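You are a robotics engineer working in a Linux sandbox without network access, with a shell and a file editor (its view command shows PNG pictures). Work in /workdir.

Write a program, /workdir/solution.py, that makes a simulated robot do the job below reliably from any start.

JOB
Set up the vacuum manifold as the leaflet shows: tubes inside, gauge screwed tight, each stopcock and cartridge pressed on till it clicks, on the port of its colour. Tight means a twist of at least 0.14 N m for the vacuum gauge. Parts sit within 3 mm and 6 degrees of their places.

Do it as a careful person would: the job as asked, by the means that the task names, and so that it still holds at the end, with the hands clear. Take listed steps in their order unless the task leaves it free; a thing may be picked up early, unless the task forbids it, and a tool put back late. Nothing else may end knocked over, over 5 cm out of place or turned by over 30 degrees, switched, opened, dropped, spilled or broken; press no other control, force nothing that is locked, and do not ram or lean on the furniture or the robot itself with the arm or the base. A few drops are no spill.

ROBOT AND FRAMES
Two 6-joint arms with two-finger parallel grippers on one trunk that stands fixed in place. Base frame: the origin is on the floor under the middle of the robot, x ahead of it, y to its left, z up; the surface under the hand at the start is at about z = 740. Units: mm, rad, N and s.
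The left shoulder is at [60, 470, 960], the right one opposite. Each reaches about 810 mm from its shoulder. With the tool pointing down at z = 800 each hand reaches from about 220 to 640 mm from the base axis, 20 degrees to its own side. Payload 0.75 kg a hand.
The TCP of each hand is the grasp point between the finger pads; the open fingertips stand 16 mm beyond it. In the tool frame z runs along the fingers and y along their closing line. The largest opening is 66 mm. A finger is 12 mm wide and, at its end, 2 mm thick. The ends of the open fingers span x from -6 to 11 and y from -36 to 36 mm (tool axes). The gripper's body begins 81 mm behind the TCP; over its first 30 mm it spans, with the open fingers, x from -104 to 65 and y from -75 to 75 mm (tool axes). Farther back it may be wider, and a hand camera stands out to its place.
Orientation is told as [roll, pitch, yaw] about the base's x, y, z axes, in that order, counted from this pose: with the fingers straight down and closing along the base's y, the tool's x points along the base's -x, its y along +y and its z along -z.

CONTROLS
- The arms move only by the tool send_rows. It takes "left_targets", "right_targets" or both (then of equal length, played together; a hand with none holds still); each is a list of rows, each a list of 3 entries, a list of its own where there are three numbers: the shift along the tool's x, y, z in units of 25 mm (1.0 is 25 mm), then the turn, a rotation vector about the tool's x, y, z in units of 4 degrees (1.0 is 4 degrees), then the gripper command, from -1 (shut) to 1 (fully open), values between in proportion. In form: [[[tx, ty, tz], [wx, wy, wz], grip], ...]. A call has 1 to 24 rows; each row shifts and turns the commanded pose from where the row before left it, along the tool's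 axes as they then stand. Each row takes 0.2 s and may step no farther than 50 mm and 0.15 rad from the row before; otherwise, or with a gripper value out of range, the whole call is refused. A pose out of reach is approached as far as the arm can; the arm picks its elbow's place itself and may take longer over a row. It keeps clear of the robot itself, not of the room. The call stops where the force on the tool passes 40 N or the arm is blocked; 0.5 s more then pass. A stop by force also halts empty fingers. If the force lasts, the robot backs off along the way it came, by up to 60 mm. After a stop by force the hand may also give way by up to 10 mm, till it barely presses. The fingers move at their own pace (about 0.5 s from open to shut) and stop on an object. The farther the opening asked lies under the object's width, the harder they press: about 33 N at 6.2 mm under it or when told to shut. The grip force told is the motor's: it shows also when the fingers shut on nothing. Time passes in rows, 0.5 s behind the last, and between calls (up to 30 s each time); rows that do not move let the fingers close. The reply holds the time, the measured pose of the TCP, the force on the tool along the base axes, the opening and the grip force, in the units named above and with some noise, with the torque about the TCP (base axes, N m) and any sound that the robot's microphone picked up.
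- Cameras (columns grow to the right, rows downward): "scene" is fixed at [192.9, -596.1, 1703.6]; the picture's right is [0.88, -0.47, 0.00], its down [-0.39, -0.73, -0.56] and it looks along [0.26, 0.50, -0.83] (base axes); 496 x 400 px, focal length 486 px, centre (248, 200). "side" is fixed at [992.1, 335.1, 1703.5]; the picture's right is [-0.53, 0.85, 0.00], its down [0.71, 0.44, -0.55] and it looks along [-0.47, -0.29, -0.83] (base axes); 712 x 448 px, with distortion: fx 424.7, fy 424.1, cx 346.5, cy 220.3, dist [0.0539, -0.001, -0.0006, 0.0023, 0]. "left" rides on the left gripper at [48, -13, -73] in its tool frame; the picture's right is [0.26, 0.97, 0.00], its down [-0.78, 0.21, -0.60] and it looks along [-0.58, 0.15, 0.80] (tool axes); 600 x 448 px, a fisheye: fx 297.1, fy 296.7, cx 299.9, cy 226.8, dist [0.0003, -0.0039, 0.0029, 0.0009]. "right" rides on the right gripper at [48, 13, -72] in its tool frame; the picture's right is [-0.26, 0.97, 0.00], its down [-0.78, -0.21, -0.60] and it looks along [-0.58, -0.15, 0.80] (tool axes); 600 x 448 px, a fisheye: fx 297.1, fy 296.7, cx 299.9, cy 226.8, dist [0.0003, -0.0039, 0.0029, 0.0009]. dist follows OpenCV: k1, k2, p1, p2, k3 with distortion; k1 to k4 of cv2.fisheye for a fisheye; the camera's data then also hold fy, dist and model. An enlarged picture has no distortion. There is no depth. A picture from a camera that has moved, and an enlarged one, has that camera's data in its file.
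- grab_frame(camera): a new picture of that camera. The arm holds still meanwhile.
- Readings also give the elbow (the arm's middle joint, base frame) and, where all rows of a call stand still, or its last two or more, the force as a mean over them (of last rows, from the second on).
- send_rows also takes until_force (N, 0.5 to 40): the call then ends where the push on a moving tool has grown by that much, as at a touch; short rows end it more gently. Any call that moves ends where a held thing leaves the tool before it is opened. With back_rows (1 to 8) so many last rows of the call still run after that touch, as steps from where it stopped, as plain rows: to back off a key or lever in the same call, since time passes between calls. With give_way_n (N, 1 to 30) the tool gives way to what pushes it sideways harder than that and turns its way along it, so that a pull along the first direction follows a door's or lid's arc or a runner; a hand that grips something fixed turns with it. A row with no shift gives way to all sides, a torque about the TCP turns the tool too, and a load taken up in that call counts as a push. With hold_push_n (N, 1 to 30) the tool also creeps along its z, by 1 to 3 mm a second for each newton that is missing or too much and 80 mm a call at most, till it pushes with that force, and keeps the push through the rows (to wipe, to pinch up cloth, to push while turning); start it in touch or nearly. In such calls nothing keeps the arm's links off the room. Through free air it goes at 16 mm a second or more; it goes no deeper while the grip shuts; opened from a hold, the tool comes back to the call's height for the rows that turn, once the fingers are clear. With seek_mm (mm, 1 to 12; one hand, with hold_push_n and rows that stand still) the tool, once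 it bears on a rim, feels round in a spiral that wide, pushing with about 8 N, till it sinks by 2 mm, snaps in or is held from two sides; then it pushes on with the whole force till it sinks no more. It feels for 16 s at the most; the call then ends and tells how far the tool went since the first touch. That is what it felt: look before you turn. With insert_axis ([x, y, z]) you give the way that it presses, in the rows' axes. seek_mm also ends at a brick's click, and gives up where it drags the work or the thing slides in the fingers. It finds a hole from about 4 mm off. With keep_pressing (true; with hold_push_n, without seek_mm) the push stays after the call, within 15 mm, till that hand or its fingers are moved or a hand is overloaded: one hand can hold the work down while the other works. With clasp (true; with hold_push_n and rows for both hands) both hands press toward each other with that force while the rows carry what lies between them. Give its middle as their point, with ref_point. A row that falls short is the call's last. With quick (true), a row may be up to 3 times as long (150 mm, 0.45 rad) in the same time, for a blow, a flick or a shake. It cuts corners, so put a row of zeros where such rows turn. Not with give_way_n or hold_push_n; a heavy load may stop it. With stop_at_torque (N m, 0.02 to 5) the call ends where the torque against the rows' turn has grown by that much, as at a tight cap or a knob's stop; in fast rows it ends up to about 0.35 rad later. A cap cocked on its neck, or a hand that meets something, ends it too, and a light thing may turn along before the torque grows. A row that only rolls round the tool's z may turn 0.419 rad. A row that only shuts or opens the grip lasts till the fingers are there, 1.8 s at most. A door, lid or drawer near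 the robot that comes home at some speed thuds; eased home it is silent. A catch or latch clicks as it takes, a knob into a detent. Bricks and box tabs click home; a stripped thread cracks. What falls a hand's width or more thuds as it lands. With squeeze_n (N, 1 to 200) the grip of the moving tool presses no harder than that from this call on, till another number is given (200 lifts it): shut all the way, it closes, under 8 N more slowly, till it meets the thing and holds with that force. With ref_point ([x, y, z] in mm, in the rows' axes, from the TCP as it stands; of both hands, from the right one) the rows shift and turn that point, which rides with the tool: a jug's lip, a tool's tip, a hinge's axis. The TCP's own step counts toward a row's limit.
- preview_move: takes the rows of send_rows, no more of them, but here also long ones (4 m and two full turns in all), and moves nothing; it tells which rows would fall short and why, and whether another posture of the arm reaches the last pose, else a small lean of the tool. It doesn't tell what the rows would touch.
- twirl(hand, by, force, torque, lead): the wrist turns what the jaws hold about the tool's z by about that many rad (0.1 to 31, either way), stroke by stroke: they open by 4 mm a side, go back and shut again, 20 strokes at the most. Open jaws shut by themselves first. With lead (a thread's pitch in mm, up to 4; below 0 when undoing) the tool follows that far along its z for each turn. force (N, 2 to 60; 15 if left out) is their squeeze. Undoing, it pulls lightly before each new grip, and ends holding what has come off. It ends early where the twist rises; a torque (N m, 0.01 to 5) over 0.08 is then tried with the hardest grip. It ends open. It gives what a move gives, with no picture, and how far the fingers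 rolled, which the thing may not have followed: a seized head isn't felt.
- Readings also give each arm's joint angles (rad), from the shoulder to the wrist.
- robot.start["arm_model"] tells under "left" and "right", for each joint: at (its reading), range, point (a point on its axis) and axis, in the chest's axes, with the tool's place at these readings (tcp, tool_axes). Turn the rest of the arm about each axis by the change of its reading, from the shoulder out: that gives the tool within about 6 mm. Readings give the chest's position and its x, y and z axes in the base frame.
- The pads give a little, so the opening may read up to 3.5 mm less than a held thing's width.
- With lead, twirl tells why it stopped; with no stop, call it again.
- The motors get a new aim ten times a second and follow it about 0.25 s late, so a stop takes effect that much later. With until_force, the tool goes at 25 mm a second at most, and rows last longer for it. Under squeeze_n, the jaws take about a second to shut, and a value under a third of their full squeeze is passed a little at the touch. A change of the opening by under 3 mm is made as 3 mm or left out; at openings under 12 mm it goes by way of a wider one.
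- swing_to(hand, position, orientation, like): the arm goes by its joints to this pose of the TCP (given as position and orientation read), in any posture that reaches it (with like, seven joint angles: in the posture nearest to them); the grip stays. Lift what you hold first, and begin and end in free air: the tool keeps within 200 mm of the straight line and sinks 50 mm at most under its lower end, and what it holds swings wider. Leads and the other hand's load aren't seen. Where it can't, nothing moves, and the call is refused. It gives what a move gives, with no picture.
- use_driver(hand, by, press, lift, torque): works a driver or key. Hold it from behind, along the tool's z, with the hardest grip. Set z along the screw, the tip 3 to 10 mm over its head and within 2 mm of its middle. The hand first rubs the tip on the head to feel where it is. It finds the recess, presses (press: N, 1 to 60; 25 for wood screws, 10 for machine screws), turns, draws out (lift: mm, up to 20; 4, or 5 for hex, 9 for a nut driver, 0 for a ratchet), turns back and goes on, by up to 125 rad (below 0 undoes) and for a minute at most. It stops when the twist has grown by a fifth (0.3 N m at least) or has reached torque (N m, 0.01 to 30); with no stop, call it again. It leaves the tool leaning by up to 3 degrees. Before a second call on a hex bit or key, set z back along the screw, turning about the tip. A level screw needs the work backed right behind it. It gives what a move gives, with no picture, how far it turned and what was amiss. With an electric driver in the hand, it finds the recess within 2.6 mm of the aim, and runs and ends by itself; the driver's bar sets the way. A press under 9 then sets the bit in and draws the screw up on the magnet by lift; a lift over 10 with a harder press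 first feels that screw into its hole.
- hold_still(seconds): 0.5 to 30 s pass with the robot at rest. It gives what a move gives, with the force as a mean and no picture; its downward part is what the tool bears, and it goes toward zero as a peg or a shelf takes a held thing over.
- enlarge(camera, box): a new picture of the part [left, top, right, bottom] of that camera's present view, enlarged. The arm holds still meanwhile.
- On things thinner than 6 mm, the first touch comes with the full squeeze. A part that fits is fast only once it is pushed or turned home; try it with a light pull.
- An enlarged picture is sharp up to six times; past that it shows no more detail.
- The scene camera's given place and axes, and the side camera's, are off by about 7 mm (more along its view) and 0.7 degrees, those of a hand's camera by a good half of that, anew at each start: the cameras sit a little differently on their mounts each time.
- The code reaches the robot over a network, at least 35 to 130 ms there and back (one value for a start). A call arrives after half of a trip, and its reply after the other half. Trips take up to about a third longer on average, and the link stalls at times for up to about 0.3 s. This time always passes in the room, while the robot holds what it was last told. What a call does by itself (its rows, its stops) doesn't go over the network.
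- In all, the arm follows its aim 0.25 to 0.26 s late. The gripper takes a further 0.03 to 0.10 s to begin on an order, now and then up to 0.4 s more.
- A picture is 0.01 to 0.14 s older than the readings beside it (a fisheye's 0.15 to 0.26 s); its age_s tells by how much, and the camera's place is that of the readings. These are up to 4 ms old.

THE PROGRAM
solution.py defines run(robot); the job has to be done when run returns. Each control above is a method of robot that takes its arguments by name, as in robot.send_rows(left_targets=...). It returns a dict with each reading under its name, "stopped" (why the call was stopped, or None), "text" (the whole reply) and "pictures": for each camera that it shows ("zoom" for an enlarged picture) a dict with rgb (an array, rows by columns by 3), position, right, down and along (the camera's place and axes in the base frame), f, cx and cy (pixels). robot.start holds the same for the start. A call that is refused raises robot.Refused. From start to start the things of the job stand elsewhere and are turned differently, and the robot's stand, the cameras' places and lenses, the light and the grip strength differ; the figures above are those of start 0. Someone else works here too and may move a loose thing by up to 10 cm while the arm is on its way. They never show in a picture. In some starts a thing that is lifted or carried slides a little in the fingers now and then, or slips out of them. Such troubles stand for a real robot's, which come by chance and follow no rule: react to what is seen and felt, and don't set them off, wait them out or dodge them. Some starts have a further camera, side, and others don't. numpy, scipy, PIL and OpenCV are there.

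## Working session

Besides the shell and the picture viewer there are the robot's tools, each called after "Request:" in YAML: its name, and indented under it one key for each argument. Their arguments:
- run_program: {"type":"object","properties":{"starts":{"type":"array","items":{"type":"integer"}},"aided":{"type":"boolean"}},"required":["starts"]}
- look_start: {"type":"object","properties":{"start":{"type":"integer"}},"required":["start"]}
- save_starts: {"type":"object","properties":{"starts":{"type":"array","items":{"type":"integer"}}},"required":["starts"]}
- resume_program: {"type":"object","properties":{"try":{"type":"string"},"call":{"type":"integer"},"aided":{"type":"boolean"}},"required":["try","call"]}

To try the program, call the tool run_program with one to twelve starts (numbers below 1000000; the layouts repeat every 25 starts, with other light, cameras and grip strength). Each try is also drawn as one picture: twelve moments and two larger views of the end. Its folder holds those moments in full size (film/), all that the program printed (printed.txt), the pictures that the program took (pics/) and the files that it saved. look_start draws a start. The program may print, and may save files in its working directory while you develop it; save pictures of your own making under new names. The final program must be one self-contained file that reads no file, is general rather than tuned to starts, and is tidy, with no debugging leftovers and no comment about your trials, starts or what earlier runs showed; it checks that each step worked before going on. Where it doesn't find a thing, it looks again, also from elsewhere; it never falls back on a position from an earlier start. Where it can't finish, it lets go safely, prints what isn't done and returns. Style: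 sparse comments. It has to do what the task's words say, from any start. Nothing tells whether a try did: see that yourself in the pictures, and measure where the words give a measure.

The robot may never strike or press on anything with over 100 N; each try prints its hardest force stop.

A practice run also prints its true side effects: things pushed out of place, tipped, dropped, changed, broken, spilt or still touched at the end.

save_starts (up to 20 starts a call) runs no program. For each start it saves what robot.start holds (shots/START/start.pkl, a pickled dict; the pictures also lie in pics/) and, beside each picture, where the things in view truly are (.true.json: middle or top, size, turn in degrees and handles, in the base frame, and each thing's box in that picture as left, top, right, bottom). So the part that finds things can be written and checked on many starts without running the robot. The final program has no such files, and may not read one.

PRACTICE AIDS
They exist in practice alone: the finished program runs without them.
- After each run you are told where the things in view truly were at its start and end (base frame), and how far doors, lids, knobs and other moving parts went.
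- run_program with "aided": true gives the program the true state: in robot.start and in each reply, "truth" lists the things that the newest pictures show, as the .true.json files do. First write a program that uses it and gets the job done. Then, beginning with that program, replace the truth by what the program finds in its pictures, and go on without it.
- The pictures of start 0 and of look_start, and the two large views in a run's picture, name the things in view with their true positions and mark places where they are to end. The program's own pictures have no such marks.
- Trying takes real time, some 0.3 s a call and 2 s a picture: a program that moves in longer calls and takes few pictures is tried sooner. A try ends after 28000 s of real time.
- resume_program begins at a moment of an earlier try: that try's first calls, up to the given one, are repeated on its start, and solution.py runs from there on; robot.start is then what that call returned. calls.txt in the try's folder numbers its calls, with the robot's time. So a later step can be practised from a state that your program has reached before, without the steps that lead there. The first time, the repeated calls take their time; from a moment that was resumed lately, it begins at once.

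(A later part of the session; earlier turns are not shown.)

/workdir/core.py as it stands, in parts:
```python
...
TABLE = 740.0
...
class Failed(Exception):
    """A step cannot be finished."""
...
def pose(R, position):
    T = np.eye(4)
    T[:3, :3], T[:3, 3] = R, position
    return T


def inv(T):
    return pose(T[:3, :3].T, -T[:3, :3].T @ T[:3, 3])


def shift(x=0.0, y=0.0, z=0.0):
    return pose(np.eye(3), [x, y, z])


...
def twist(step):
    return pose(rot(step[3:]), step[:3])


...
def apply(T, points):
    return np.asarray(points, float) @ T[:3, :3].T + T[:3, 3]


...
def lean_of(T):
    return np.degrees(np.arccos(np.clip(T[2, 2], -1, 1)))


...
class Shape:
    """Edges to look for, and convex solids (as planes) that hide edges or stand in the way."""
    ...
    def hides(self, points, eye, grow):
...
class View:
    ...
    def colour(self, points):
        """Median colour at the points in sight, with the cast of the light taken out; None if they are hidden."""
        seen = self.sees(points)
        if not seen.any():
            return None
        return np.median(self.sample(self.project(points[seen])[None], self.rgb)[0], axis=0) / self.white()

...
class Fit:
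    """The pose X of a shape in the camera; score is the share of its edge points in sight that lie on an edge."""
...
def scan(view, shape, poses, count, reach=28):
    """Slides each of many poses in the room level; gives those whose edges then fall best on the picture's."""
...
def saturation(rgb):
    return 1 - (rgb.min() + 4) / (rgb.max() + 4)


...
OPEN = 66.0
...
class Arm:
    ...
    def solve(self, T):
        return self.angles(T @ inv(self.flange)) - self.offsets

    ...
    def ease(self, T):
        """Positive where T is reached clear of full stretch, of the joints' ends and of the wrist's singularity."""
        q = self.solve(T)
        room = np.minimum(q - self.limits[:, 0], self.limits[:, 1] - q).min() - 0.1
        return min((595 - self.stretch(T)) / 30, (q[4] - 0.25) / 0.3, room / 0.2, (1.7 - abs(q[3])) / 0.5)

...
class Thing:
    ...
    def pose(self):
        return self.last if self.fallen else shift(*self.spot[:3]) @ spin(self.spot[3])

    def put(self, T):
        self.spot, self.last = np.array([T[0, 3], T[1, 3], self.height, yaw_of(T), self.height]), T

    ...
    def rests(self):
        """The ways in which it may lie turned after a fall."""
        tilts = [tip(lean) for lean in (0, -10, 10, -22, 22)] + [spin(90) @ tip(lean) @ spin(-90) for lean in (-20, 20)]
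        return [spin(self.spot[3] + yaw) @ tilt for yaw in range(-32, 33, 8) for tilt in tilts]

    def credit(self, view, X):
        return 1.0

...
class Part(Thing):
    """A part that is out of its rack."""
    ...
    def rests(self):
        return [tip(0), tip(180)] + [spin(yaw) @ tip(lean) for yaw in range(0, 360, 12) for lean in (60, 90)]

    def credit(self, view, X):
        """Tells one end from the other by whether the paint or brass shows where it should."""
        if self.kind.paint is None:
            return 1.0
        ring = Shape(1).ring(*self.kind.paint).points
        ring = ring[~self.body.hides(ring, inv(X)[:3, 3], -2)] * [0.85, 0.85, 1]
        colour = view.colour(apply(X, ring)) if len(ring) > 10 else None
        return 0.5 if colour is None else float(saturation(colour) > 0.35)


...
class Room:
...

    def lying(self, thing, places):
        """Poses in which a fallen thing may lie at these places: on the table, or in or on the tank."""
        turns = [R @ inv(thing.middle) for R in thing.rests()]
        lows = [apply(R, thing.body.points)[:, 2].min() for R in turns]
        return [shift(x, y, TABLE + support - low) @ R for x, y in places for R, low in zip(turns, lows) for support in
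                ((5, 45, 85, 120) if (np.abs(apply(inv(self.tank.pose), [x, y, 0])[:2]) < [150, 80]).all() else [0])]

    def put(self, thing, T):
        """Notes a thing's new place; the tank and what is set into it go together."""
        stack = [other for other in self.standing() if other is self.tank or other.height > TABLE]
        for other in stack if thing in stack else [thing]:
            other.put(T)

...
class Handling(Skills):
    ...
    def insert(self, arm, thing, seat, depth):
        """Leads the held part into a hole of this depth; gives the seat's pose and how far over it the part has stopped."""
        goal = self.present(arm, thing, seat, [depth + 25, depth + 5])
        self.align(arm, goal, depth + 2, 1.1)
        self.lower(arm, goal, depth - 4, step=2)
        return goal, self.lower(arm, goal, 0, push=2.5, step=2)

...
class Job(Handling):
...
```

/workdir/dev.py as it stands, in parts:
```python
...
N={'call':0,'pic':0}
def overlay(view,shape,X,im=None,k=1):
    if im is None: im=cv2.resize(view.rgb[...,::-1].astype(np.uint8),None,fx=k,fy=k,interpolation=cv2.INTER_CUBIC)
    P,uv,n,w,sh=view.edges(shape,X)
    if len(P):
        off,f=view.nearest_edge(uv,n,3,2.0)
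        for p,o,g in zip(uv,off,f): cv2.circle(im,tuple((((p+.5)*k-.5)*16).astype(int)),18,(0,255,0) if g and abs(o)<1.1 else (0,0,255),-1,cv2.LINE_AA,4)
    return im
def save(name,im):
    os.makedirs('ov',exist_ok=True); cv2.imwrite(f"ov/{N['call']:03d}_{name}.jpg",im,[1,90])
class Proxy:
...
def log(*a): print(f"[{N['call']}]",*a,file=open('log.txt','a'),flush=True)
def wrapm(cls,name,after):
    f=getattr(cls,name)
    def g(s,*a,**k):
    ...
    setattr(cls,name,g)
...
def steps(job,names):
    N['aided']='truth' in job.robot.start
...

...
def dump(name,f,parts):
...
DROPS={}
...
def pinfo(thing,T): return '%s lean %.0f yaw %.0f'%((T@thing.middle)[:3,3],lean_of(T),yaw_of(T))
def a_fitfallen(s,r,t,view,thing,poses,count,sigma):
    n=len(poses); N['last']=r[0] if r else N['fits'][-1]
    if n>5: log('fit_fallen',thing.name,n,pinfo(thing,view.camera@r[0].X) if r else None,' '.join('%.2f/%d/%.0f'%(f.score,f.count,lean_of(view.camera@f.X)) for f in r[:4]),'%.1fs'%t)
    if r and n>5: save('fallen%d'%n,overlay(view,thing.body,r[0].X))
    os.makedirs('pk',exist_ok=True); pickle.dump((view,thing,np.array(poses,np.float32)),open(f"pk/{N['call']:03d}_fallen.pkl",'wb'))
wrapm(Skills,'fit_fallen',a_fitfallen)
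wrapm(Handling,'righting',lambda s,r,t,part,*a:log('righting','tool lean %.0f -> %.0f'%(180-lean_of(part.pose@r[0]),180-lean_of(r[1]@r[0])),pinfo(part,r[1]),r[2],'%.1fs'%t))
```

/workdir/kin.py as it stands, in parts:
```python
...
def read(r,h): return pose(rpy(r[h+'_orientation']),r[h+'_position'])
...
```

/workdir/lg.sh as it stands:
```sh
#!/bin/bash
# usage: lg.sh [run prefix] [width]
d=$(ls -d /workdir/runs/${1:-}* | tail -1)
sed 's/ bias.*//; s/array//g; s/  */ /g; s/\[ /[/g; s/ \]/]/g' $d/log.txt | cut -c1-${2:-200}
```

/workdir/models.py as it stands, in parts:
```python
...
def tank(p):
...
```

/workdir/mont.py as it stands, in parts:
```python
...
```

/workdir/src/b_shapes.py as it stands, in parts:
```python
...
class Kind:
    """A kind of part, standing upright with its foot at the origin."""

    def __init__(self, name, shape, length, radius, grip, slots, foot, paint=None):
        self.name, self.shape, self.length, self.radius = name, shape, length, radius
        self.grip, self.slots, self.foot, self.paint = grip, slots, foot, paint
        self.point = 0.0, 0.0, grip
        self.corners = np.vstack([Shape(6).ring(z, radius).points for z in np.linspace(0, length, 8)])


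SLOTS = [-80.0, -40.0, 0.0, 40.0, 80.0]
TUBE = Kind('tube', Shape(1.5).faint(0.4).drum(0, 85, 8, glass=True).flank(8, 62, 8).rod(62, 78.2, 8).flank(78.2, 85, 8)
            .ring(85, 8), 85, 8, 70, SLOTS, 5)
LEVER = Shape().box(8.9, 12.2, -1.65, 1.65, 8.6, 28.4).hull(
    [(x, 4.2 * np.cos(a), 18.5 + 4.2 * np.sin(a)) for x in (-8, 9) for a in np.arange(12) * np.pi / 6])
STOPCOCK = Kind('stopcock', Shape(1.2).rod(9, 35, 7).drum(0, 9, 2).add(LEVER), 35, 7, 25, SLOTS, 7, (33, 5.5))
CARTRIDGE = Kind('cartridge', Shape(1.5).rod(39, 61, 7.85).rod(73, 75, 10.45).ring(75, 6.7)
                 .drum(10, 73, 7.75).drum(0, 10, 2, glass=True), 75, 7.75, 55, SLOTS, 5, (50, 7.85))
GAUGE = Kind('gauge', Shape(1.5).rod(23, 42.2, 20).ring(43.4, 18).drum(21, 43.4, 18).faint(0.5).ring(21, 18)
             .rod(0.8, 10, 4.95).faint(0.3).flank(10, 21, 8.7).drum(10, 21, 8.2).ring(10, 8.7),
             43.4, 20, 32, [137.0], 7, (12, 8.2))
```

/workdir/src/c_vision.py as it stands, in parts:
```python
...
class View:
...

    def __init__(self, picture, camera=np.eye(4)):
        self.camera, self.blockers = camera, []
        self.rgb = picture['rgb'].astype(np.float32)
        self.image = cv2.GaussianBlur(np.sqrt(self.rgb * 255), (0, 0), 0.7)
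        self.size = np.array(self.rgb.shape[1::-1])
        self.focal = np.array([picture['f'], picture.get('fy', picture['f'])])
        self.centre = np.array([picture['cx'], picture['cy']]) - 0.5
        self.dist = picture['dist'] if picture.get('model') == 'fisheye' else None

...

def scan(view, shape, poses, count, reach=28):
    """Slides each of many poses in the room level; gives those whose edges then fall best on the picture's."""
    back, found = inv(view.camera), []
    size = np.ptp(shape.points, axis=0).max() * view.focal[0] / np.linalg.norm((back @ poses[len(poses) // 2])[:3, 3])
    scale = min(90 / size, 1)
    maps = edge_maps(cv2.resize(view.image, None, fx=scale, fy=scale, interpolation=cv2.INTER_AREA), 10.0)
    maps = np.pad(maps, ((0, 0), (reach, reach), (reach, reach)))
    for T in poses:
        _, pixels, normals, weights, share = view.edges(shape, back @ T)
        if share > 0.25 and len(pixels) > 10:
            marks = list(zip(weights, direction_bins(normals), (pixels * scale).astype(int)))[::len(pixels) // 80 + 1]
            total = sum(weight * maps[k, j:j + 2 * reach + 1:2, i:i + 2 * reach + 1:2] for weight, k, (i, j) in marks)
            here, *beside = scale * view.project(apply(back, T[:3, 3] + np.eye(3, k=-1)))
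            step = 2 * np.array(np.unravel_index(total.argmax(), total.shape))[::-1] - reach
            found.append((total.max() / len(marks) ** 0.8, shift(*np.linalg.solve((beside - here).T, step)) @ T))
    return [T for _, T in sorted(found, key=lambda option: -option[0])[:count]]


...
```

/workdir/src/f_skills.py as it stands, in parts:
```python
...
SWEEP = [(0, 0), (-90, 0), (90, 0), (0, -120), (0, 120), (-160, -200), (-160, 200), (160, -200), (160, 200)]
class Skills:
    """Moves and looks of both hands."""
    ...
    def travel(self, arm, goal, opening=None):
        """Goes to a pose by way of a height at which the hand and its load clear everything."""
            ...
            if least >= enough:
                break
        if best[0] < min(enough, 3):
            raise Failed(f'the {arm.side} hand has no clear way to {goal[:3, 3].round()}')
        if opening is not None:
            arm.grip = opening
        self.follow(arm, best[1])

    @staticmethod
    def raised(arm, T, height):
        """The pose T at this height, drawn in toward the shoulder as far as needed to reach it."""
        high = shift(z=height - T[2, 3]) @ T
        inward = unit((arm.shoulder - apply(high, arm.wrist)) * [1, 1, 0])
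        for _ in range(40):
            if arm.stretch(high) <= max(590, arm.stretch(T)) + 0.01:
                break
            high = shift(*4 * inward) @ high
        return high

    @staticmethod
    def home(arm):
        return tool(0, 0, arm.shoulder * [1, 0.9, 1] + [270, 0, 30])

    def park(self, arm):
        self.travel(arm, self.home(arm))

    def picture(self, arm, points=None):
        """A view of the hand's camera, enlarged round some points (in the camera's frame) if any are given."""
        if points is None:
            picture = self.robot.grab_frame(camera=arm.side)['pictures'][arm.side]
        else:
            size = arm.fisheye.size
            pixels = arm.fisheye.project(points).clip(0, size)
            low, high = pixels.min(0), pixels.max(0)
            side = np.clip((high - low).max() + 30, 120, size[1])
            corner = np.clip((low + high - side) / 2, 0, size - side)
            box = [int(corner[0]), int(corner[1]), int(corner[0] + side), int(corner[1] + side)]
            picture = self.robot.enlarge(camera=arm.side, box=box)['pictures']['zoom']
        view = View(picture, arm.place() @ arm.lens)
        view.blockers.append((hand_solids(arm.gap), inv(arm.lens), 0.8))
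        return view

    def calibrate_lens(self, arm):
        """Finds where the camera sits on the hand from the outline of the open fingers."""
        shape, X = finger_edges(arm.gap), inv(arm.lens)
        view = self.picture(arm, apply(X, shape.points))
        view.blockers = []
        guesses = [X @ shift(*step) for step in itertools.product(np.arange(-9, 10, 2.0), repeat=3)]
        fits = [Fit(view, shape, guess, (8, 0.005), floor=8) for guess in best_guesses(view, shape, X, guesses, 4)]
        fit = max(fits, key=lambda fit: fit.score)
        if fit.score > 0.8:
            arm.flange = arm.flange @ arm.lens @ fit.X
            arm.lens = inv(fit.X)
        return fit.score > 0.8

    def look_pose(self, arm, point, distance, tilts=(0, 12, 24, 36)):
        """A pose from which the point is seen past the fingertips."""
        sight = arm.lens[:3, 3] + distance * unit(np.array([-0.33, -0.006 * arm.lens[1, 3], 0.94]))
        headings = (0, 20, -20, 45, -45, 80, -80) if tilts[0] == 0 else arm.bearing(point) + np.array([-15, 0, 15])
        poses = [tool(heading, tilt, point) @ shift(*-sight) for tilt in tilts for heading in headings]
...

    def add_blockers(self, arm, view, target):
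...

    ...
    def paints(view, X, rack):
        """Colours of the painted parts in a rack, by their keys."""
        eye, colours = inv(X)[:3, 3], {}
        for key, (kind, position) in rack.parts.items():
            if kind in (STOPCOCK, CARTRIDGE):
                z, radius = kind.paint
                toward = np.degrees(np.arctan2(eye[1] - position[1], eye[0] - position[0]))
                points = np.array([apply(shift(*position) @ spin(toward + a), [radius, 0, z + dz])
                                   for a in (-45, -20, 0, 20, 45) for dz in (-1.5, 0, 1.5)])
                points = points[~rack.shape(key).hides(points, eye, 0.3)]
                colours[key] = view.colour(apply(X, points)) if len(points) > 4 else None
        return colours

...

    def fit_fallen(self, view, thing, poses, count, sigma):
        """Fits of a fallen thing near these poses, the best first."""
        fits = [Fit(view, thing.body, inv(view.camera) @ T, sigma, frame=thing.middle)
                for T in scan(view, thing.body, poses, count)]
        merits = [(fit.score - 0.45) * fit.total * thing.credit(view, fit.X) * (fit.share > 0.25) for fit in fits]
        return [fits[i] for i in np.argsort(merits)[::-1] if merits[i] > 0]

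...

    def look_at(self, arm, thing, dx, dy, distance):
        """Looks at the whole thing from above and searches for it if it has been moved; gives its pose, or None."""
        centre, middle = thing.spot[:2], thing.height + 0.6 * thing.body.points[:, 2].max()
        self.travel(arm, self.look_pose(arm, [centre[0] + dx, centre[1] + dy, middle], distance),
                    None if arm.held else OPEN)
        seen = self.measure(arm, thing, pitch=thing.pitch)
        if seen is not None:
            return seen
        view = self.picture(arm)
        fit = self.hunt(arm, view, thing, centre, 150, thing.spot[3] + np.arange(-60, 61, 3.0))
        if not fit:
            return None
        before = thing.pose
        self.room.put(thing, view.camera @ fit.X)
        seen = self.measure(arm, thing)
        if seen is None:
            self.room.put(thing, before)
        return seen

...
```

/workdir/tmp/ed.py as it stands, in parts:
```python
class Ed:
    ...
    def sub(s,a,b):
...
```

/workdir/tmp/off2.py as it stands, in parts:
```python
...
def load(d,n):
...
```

View /workdir/tmp/a.png

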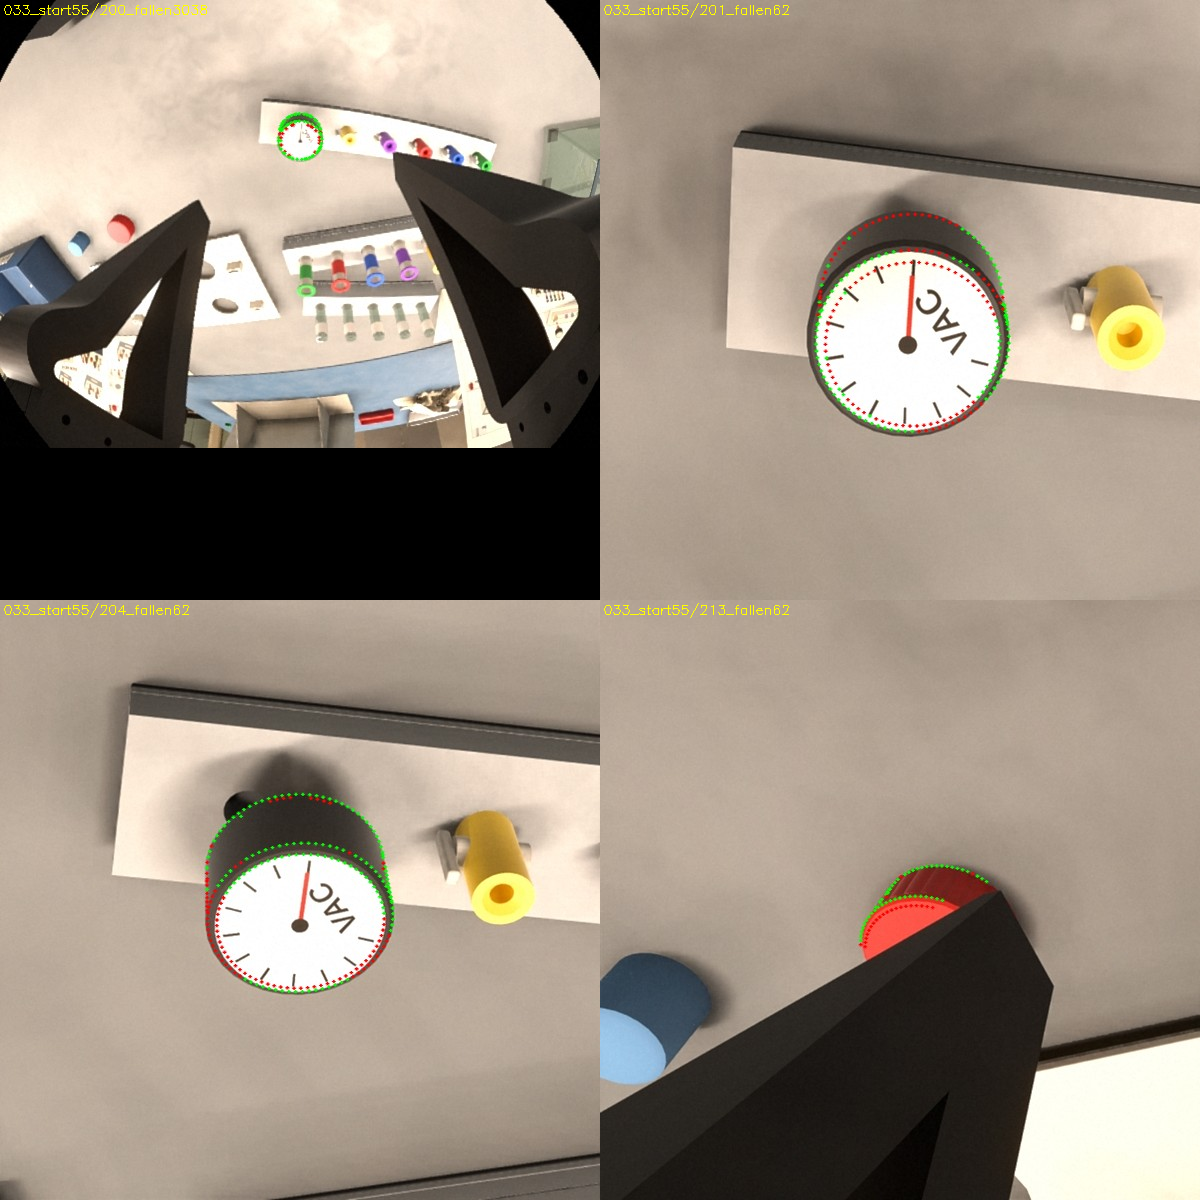

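```bash
cd /workdir && ./lg.sh 033_start56 190 | sed -n '219,246p'; ls runs/033_start56/ov | sed -n '/^23[0-9]/,/^26/p' | tr '\n' ' '; d=runs/033_start56/ov; python3 mont.py $(ls $d/2[34]* $d/25* | grep "fallen\|gauge" | head -6) -o tmp/a.png -c 3 -s 500
```

```text
[227] righting tool lean 45 -> 45 [324.4 -384.6 769.4] lean 0 yaw -130 True 0.1s
[229] travel right [418.1 -388.2 806.5] miss [-0. -0.1 -0.3] 0.2 deg gap 65.9 str 366 q5 1.05
[230] measure right gauge (([419.8, -348.4, 759.]), -79.6, 'lean 89.9') sc 0.93 sh 1.00 n 200 d [-1. 2.4 0.7] [0.3 0. -0.] 0.4s
[231] slide right [420.4 -388.9 803.5] miss [-0.4 -0.2 -0.2] 0.2 deg gap 56.1 str 368 q5 1.05
[232] slide right [420.4 -388.9 767.5] miss [0. 0.3 0.8] 0.3 deg gap 56.1 str 371 q5 0.99
[233] measure right gauge (([419.9, -348.6, 759.3]), -80.8, 'lean 89.9') sc 0.93 sh 1.00 n 178 d [-0.3 0.1 0.2] [-0.2 -0. -0.] 0.4s
[234] jaws [('right', 0.0, 38.2, 33.9, ([420.8, -388.4, 768.5]))]
[235] >> send_rows stopped in row 7 (right hand): the held thing left the tool; the commanded pose is now the measured one | stopped in row 7 (right hand): the held thing left the tool; the 
[235] RETRY Lost('the gauge has slipped out of the fingers')
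[235] checkpoint retry235
[236] jaws [('right', 0.0, 0.0, 23.3, ([421.6, -386.9, 803.1]))]
[237] jaws [('right', 20.0, 19.9, 0.1, ([422.9, -386.5, 803.9]))]
[239] slide left [323.9 428.7 996.7] miss [0.1 0.3 -0.] 0.2 deg gap 65.9 str 356 q5 1.34
[240] slide right [422.6 -393.2 845.8] miss [1.6 -0.1 1.5] 0.3 deg gap 19.9 str 371 q5 1.14
[244] TRUTH [('manifold tank', [513.0, 50.0, 793.0], 0, -95.0)]
[246] travel right [374.2 -364.6 967.7] miss [1.1 1.1 2.9] 0.5 deg gap 65.9 str 393 q5 1.28
[247] fit_fallen gauge 3038 [612. -377.2 761.1] lean 89 yaw -96 0.74/23/89 0.50/13/3 18.3s
[248] fit_fallen gauge 62 [601.3 -381. 752.6] lean 58 yaw 12 0.48/41/58 2.2s
[249] travel right [284.2 -364.6 967.7] miss [0.9 2.1 1.2] 0.8 deg gap 65.9 str 325 q5 1.25
[250] fit_fallen gauge 3038 [365.3 -273.9 759.4] lean 58 yaw -144 0.47/14/58 18.3s
[251] fit_fallen gauge 62 None 1.5s
[252] travel right [464.2 -364.6 967.7] miss [-0.5 -0.1 -1.1] 0.2 deg gap 65.9 str 469 q5 1.35
[253] fit_fallen gauge 3038 [400.7 -186.1 761.6] lean 96 yaw 158 0.78/29/96 0.58/11/91 0.46/12/61 20.2s
[254] fit_fallen gauge 62 None 2.0s
[255] fit_fallen gauge 62 None 2.2s
[256] fit_fallen gauge 62 None 2.3s
[257] travel right [374.2 -484.6 967.7] miss [1.2 0.4 0.3] 0.2 deg gap 65.9 str 379 q5 1.27
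[258] fit_fallen gauge 3038 [450.3 -662.3 756.5] lean 54 yaw 155 0.70/33/54 0.66/37/57 0.71/32/52 0.71/30/53 20.1s
230_gauge.jpg 233_gauge.jpg 247_fallen3038.jpg 248_fallen62.jpg 250_fallen3038.jpg 253_fallen3038.jpg 258_fallen3038.jpg 259_fallen62.jpg 262_fallen3410.jpg 
```

View /workdir/tmp/a.png

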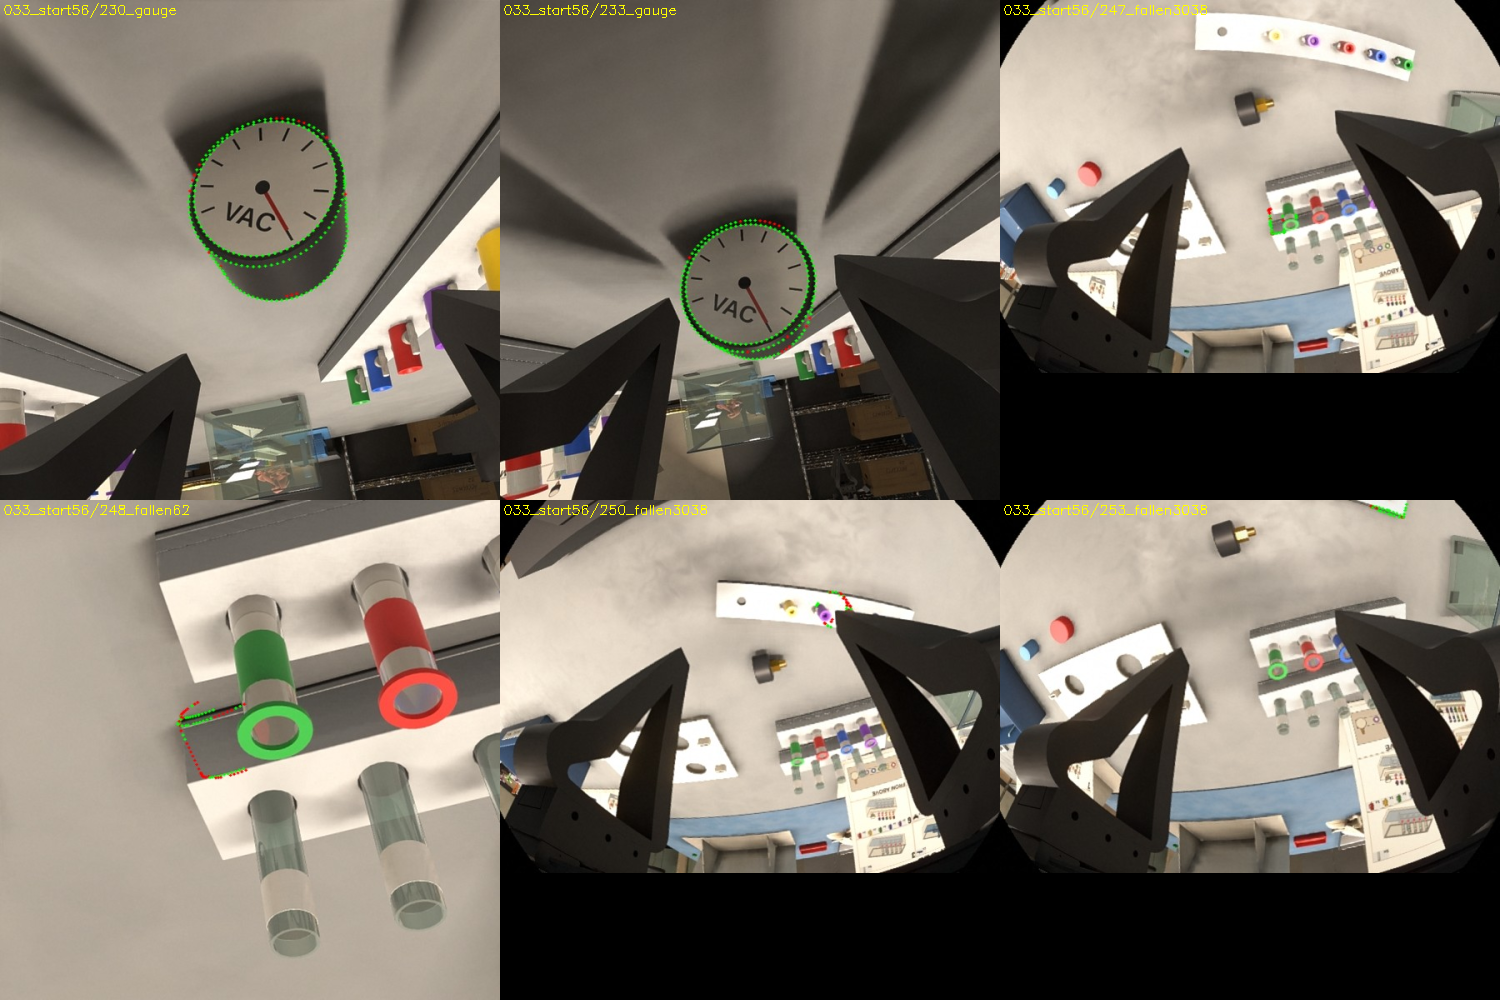

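```bash
cd /workdir && cat > tmp/fr6.py <<'E'
import sys; sys.path.insert(0,'/workdir')
import pickle, numpy as np, cv2, glob, time
from core import *
np.set_printoptions(precision=1,suppress=True)
for n in (247,250,253):
    v,th,p=pickle.load(open(f'runs/033_start56/pk/{n}_fallen.pkl','rb')); p=p.astype(float)
    mids=(p@th.middle)[:,:3,3]
    near=p[np.linalg.norm(mids[:,:2]-[420,-370],axis=1)<45]
    print(len(near), np.unique(mids[:,0].round()),np.unique(mids[:,1].round()))
    for T in scan(v,th.body,near,4):
        f=Fit(v,th.body,inv(v.camera)@T,(10,.2),frame=th.middle); W=v.camera@f.X
        ring=Shape(1).ring(*th.kind.paint).points
        ring=ring[~th.body.hides(ring, inv(f.X)[:3, 3], -2)] * [0.85, 0.85, 1]
        print(n,(T@th.middle)[:3,3],(W@th.middle)[:3,3],round(lean_of(W)),'%.2f %d'%(f.score,f.count),th.credit(v,f.X),v.colour(apply(f.X,ring)))
E
python3 tmp/fr6.py
```

```text
62 [270. 320. 370. 420. 470. 520. 570.] [-520. -470. -420. -370. -320. -270. -220.]
247 [ 415.5 -379.2  761.3] [ 416.3 -377.   760.1] 2 0.46 33 0.5 None
247 [ 421.9 -371.9  760. ] [ 422.5 -372.8  759.6] 92 0.76 68 1.0 [164.3 134.3  44.2]
247 [ 431.5 -381.2  756.9] [ 432.2 -381.3  754.9] 63 0.44 34 0.0 [84.  80.8 79.8]
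247 [ 424.  -372.4  760. ] [ 422.8 -373.3  759.1] 91 0.81 71 1.0 [162.5 134.3  43.3]
124 [180. 230. 280. 330. 380. 430. 480.] [-520. -470. -420. -370. -320. -270. -220.]
250 [ 427.1 -381.4  756.9] [ 426.7 -380.   755.1] 60 0.40 27 0.5 None
250 [ 426.9 -371.4  756.9] [ 427.6 -370.1  754.4] 60 0.44 34 0.0 [179.6 175.1 157.5]
250 [ 427.7 -379.1  756.9] [ 425.8 -379.7  756.4] 60 0.42 30 0.5 None
250 [ 423.7 -373.1  760. ] [ 423.2 -373.2  757.7] 91 0.78 75 1.0 [103.1  73.8  31.4]
124 [360. 410. 460. 510. 560. 610. 660.] [-520. -470. -420. -370. -320. -270. -220.]
253 [ 424.6 -379.4  761.3] [ 422.8 -380.   763.4] 4 0.38 27 0.5 None
253 [ 423.4 -372.9  760. ] [ 423.  -373.4  759.6] 91 0.78 79 0.0 [166.9 157.8 119. ]
253 [ 429.4 -387.8  756.9] [ 430.9 -384.6  756. ] 59 0.49 45 0.0 [61.4 58.5 59. ]
253 [ 423.4 -372.9  760. ] [ 423.  -373.4  759.5] 91 0.79 82 0.0 [167.9 159.1 120.4]
```

```bash
cd /workdir && PYTHONPATH=tmp python3 - <<'E'
from ed import Ed
s=open('src/f_skills.py').read()
a=s.index("    def fit_fallen("); b=s.index("    def look_at(")
new='''    @staticmethod
    def fit_fallen(view, thing, groups, sigma):
        """Fits of a fallen thing near the likeliest poses of each group, the best first."""
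        fits = [Fit(view, thing.body, inv(view.camera) @ T, sigma, frame=thing.middle)
                for poses in groups for T in scan(view, thing.body, poses, 3)]
        merits = [(fit.score - 0.45) * fit.total * thing.credit(view, fit.X) * (fit.share > 0.25) for fit in fits]
        return [fits[i] for i in np.argsort(merits)[::-1] if merits[i] > 0]

    def close_up(self, arm, thing, T, turns, least):
        """Tries a fallen thing in these turns and at several depths near the pose T; gives its pose, or None."""
        middle = (T @ thing.middle)[:3, 3]
        view = self.picture(arm, apply(inv(arm.place() @ arm.lens), 2 * apply(T, thing.body.points) - middle))
        self.add_blockers(arm, view, thing)
        places = [middle + share * (middle - view.camera[:3, 3]) for share in np.linspace(-0.09, 0.09, 7)]
        groups = [[shift(*place) @ R @ inv(thing.middle) for R in turns] for place in places]
        fits = self.fit_fallen(view, thing, groups, (8, 0.15))
        if not fits or fits[0].score < 0.65 or fits[0].count < 50 or fits[0].share < least:
            return None
        thing.put(view.camera @ fits[0].X)
        return thing.pose

    def measure_fallen(self, arm, thing):
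        turn = pose(thing.pose[:3, :3], [0, 0, 0])
        turns = [turn @ twist([0, 0, 0, a, b, 0]) for a, b in itertools.product((-0.1, 0, 0.1), repeat=2)]
        return self.close_up(arm, thing, thing.pose, turns, 0.25)

    def find_fallen(self, arm, thing):
        """Searches round the place of the fall, and looks closely at the likeliest finds; gives the thing's pose."""
        tiles = np.array(list(itertools.product(range(-150, 151, 50), repeat=2)))
        for centre in (thing.pose @ thing.middle)[:2, 3] + SWEEP:
            look = self.look_pose(arm, [*centre, TABLE + 50], 270)
            if arm.ease(look) < 0:
                continue
            self.travel(arm, look, OPEN)
            view, places = self.picture(arm), []
            for fit in self.fit_fallen(view, thing, [self.room.lying(thing, place) for place in centre + tiles], (10, 0.2)):
                place = (view.camera @ fit.X @ thing.middle)[:2, 3]
                if len(places) < 3 and all(np.linalg.norm(place - other) > 25 for other in places):
                    places.append(place)
                    if self.close_up(arm, thing, view.camera @ fit.X, thing.rests(), 0.6) is not None:
                        return thing.pose
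        raise Failed(f'the {thing.name} is not found after its fall')

'''
open('src/f_skills.py','w').write(s[:a]+new+s[b:])
e=Ed('src/e_room.py')
e.sub('''    def lying(self, thing, places):
        """Poses in which a fallen thing may lie at these places: on the table, or in or on the tank."""
        turns = [R @ inv(thing.middle) for R in thing.rests()]
        lows = [apply(R, thing.body.points)[:, 2].min() for R in turns]
        return [shift(x, y, TABLE + support - low) @ R for x, y in places for R, low in zip(turns, lows) for support in
                ((5, 45, 85, 120) if (np.abs(apply(inv(self.tank.pose), [x, y, 0])[:2]) < [150, 80]).all() else [0])]
''','''    def lying(self, thing, place):
        """Poses in which a fallen thing may lie at this place: on the table, or in or on the tank."""
        turns = [R @ inv(thing.middle) for R in thing.rests()]
        by_tank = (np.abs(apply(inv(self.tank.pose), [*place, 0])[:2]) < [150, 80]).all()
        return [shift(*place, TABLE + support - apply(R, thing.body.points)[:, 2].min()) @ R
                for R in turns for support in ((5, 45, 85, 120) if by_tank else [0])]
''')
e.sub('''        """Tells one end from the other by whether the paint or brass shows where it should."""
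        if self.kind.paint is None:
            return 1.0
        ring = Shape(1).ring(*self.kind.paint).points
        ring = ring[~self.body.hides(ring, inv(X)[:3, 3], -2)] * [0.85, 0.85, 1]
        colour = view.colour(apply(X, ring)) if len(ring) > 10 else None
        return 0.5 if colour is None else float(saturation(colour) > 0.35)
''','''        """Tells the part from other things, and one end from the other, by which of its bands show colour."""
        credit = 1.0
        for z, radius, vivid in self.kind.bands:
            ring = Shape(1).ring(z, radius).points
            ring = ring[~self.body.hides(ring, inv(X)[:3, 3], -2)] * [0.85, 0.85, 1]
            colour = view.colour(apply(X, ring)) if len(ring) > 10 else None
            credit *= 0.7 if colour is None else (saturation(colour) > 0.25) == vivid
        return credit
''')
e=Ed('src/b_shapes.py')
e.sub('''    """A kind of part, standing upright with its foot at the origin."""

    def __init__(self, name, shape, length, radius, grip, slots, foot, paint=None):''','''    """A kind of part, upright with its foot at the origin; its bands are (z, radius, whether coloured)."""

    def __init__(self, name, shape, length, radius, grip, slots, foot, *bands):''')
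e.sub("self.grip, self.slots, self.foot, self.paint = grip, slots, foot, paint","self.grip, self.slots, self.foot, self.bands = grip, slots, foot, bands")
e.sub("85, 8, 70, SLOTS, 5)","85, 8, 70, SLOTS, 5, (70, 8, False))")
e.sub("SLOTS, 7, (33, 5.5))","SLOTS, 7, (33, 5.5, True))")
e.sub("SLOTS, 5, (50, 7.85))","SLOTS, 5, (50, 7.85, True))")
e.sub("7, (12, 8.2))","7, (12, 8.2, True), (32, 20, False))")
e=Ed('src/f_skills.py')
e.sub("z, radius = kind.paint","z, radius, _ = kind.bands[0]")
e=Ed('dev.py')
a=open('dev.py').read()
i=a.index("def a_fitfallen("); j=a.index("wrapm(Handling,'righting'")
a=a[:i]+'''_ff=Skills.fit_fallen
def ff2(view,thing,groups,sigma):
    t=time.process_time(); r=_ff(view,thing,groups,sigma); t=time.process_time()-t
    n=sum(map(len,groups)); N['last']=r[0] if r else N['fits'][-1]
    log('fit_fallen',thing.name,n,pinfo(thing,view.camera@r[0].X) if r else None,' '.join('%.2f/%d/%.1f/%.0f'%(f.score,f.count,f.share,lean_of(view.camera@f.X)) for f in r[:3]),'%.1fs'%t)
    if r: save('fallen%d'%n,overlay(view,thing.body,r[0].X))
    os.makedirs('pk',exist_ok=True); pickle.dump((view,thing,[np.array(p,np.float32) for p in groups]),open(f"pk/{N['call']:03d}_fallen.pkl",'wb'))
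    return r
Skills.fit_fallen=staticmethod(ff2)
'''+a[j:]
open('dev.py','w').write(a)
E
./build.sh; cat > tmp/fr7.py <<'E'
import sys; sys.path.insert(0,'/workdir')
import pickle, numpy as np, cv2, glob, time
from core import *
np.set_printoptions(precision=1,suppress=True)
th=Part(GAUGE)
def show(tag,v,r,t):
    print(tag,' | '.join('%s L%d %.2f/%d/%.1f c%.1f'%((v.camera@f.X@th.middle)[:3,3],lean_of(v.camera@f.X),f.score,f.count,f.share,th.credit(v,f.X)) for f in r[:2]),'%.1fs'%(time.process_time()-t))
for d,ns in (('033_start56',(247,250,253,63,248)),('033_start55',(200,201,204,208,212,213,217,223)),('033_start58',(112,172,407,254))):
  for n in ns:
    v,_,p=pickle.load(open(f'runs/{d}/pk/{n:03d}_fallen.pkl','rb')); p=p.astype(float); t=time.process_time()
    mids=(p@th.middle)[:,:3,3]
    if len(p)>1000:
        v.blockers=v.blockers[:1]
        groups=[list(p[i:i+62]) for i in range(0,len(p),62)]; r=Skills.fit_fallen(v,th,groups,(10,.2))
    else:
        m=mids[len(p)//2] if len(p)==5 else mids[5]
        turn=pose(p[2][:3,:3],[0,0,0])
        turns=th.rests() if len(p)>5 else [turn @ twist([0, 0, 0, a, b, 0]) for a, b in itertools.product((-0.1, 0, 0.1), repeat=2)]
        places = [m + s * (m - v.camera[:3, 3]) for s in np.linspace(-0.09, 0.09, 7)]
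        r=Skills.fit_fallen(v,th,[[shift(*place) @ R @ inv(th.middle) for R in turns] for place in places],(8,.15))
    show((d[-2:],n,len(p)),v,r,t)
E
python3 tmp/fr7.py
```

```text
('56', 247, 3038) [ 422.5 -372.8  759.6] L91 0.76/68/1.0 c1.0 | [ 601.3 -377.3  759.3] L4 0.56/33/1.0 c0.7 11.5s
('56', 250, 3038) [ 421.1 -372.9  759.5] L91 0.64/62/1.0 c1.0 | [ 357.7 -281.8  761.3] L101 0.58/39/0.8 c1.0 11.4s
('56', 253, 3038) [ 423.  -373.4  759.5] L91 0.79/82/1.0 c1.0 | [ 423.  -373.4  759.6] L91 0.78/79/1.0 c1.0 11.2s
('56', 63, 5) [ 415.2 -337.6  755. ] L175 0.48/112/1.0 c1.0 2.0s
('56', 248, 62) [ 650.1 -377.9  732.8] L59 0.51/35/0.3 c0.7 | [ 641.2 -379.6  742.7] L90 0.50/39/0.3 c0.7 4.8s
('55', 200, 3038) [ 382.6 -388.3  762.5] L5 0.77/60/1.0 c0.7 | [ 577.5 -379.6  760.3] L55 0.69/40/1.0 c0.7 11.9s
('55', 201, 62) [ 381.1 -387.5  780.2] L0 0.97/205/1.0 c0.7 | [ 381.1 -387.5  780.2] L0 0.97/204/1.0 c0.7 4.5s
('55', 204, 62) [ 381.5 -386.9  778.2] L0 0.96/213/1.0 c0.7 | [ 381.4 -386.9  778.2] L0 0.95/212/1.0 c0.7 4.7s
('55', 208, 62) [ 380.3 -385.8  780.5] L0 0.96/173/1.0 c0.7 | [ 380.4 -385.8  780.5] L1 0.96/171/1.0 c0.7 4.7s
('55', 212, 62) [ 381.1 -387.3  780.1] L0 0.96/201/1.0 c0.7 | [ 381.2 -387.3  778.3] L6 0.67/144/1.0 c0.7 4.7s
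('55', 213, 62) [ 446.8 -661.1  760.6] L62 0.55/35/0.3 c0.5 | [ 440.3 -651.6  776.9] L60 0.53/31/0.3 c0.5 2.9s
('55', 217, 62) [ 380.5 -386.2  780.4] L0 0.96/210/1.0 c0.7 | [ 380.5 -386.1  780.4] L0 0.96/210/1.0 c0.7 4.6s
('55', 223, 62)  5.1s
('58', 112, 5) [ 494.8 -429.4  759.6] L88 0.88/162/1.0 c0.7 | [ 493.9 -433.8  757.8] L83 0.66/107/1.0 c0.7 2.4s
('58', 172, 5) [ 500.8 -429.7  759.2] L88 0.91/163/1.0 c0.7 | [ 501.2 -428.6  758.4] L83 0.69/119/1.0 c0.7 2.4s
('58', 407, 5)  0.9s
('58', 254, 5)  2.1s
```

```bash
cd /workdir && cat > tmp/fr8.py <<'E'
import sys; sys.path.insert(0,'/workdir')
import os; os.chdir('/workdir')
import pickle, numpy as np, cv2, glob, time
from dev import overlay
from core import *
th=Part(GAUGE); out=[]
for d,n in (('033_start56',63),('033_start58',407),('033_start58',254)):
    v,_,p=pickle.load(open(f'runs/{d}/pk/{n:03d}_fallen.pkl','rb')); p=p.astype(float)
    out.append(cv2.resize(overlay(v,th.body,inv(v.camera)@p[2]),(500,500)))
cv2.imwrite('tmp/a.png',np.hstack(out))
E
python3 tmp/fr8.py; ./lg.sh 033_start56 190 | sed -n '69,78p'
```

```text
[56] travel right [275.9 -382.7 967.7] miss [-1.5 0.7 -1.] 0.5 deg gap 65.5 str 314 q5 1.26
[57] fit_fallen gauge 3038 [418. -335.7 757.6] lean 178 yaw -180 0.88/78/178 0.75/52/56 0.75/52/58 0.65/43/53 19.5s
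[58] fit_fallen gauge 62 [413. -338.1 755.4] lean 180 yaw 180 0.86/228/180 0.46/97/60 2.4s
[58] righting tool lean 40 -> 50 [420. -370.1 759.9] lean 90 yaw -0 False 0.6s
[59] travel right [418. -332.2 794.6] miss [1.3 -1.4 -0.7] 0.6 deg gap 65.5 str 502 q5 1.63
[60] measure right gauge (([416.6, -335.3, 781.5]), 180.0, 'lean 179.7') sc 0.88 sh 1.00 n 206 d [-3.3 2.7 -4.1] [-0. -0.2 0.] 0.4s
[61] slide right [421.4 -329.4 794.7] miss [0.9 -0.7 -0.4] 0.3 deg gap 55.4 str 506 q5 1.64
[62] slide right [421.4 -329.4 758.7] miss [2.2 0.7 -0.1] 0.7 deg gap 55.4 str 509 q5 1.57
[63] measure right gauge FAIL sc 0.27 sh 1.00 n 77 d [-0.3 3.6 -6.8] [0.3 -1.4 0.] 0.4s
[64] slide right [421.4 -329.4 758.7] miss [0.2 -0.5 -0.] 0.2 deg gap 55.4 str 509 q5 1.57
```

View /workdir/tmp/a.png

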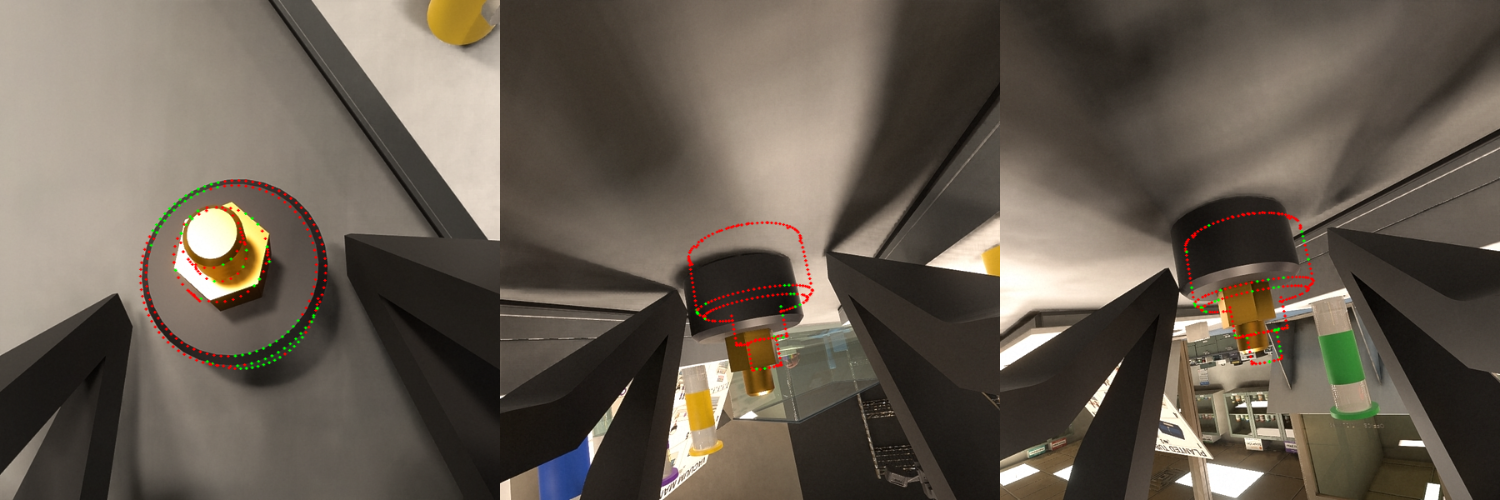

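```bash
cd /workdir && PYTHONPATH=tmp python3 - <<'E'
from ed import Ed
e=Ed('src/c_vision.py')
e.sub('''def scan(view, shape, poses, count, reach=28):
    """Slides each of many poses in the room level; gives those whose edges then fall best on the picture's."""
    back, found = inv(view.camera), []
''','''def scan(view, shape, poses, plane, count=3, reach=28):
    """Slides each of many poses in the room along a frame's x and y; gives those whose edges then fit best."""
    back, axes, found = inv(view.camera), plane[:3, :2].T, []
''')
e.sub('''T[:3, 3] + np.eye(3, k=-1)))''','''T[:3, 3] + np.vstack([[0, 0, 0], axes])))''')
e.sub('''            found.append((total.max() / len(marks) ** 0.8, shift(*np.linalg.solve((beside - here).T, step)) @ T))''',
'''            found.append((total.max() / len(marks) ** 0.8, shift(*np.linalg.solve((beside - here).T, step) @ axes) @ T))''')
e=Ed('src/f_skills.py')
e.sub("def fit_fallen(view, thing, groups, sigma):","def fit_fallen(view, thing, groups, plane):")
e.sub("inv(view.camera) @ T, sigma, frame=thing.middle)","inv(view.camera) @ T, (9, 0.17), frame=thing.middle)")
e.sub("scan(view, thing.body, poses, 3)","scan(view, thing.body, poses, plane)")
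e.sub("groups, (8, 0.15))","groups, view.camera)")
e.sub("""            for fit in self.fit_fallen(view, thing, [self.room.lying(thing, place) for place in centre + tiles], (10, 0.2)):
""","""            groups = [self.room.lying(thing, place) for place in centre + tiles]
            for fit in self.fit_fallen(view, thing, groups, np.eye(4)):
""")
s=open('tmp/fr7.py').read().replace("(10,.2))","np.eye(4))").replace("(8,.15))","v.camera)").replace("(247,250,253,63,248)","(247,63)").replace("(200,201,204,208,212,213,217,223)","(201,213)")
open('tmp/fr7.py','w').write(s)
E
./build.sh; python3 tmp/fr7.py
cat > solution.py <<'E'
import sys; sys.path.insert(0,'/workdir')
from dev import *
def run(robot):
    job=Job(Proxy(robot))
    rng=np.random.default_rng(int(abs(robot.start['left_position'][1])*10))
    DROPS['tube carrier']=[int(rng.integers(6,45))]; DROPS['lid']=[int(rng.integers(6,45))]; DROPS['gauge']=[int(rng.integers(8,50))]
    log(DROPS)
    steps(job,['prepare','draw_tank','put_carrier','put_tube:0','centre_carrier','put_lid','put_gauge'])
E
```

```text
('56', 247, 3038) [ 422.3 -372.8  760.3] L91 0.78/69/1.0 c1.0 | [ 601.3 -376.8  759. ] L3 0.58/34/1.0 c0.7 11.5s
('56', 63, 5) [ 415.2 -337.6  755. ] L175 0.48/111/1.0 c1.0 1.9s
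('55', 201, 62) [ 381.1 -387.5  780.2] L0 0.97/205/1.0 c0.7 | [ 381.1 -387.5  780.2] L0 0.97/205/1.0 c0.7 4.2s
('55', 213, 62) [ 446.8 -661.1  760.5] L62 0.55/35/0.3 c0.5 | [ 450.7 -666.9  752.2] L64 0.51/35/0.3 c0.5 2.6s
('58', 112, 5) [ 494.8 -429.4  759.6] L88 0.88/162/1.0 c0.7 | [ 496.  -431.7  758. ] L85 0.63/119/1.0 c0.7 2.2s
('58', 172, 5) [ 500.8 -429.7  759.2] L88 0.92/164/1.0 c0.7 | [ 499.6 -426.4  762.3] L94 0.66/126/1.0 c0.7 2.3s
('58', 407, 5) [ 488.4 -281.4  760.9] L179 0.69/156/1.0 c1.0 | [ 488.4 -281.4  760.9] L179 0.69/156/1.0 c1.0 2.2s
('58', 254, 5) [ 519.2 -379.5  760.2] L179 0.79/179/1.0 c1.0 | [ 519.1 -379.5  760.3] L179 0.79/179/1.0 c1.0 2.1s
```

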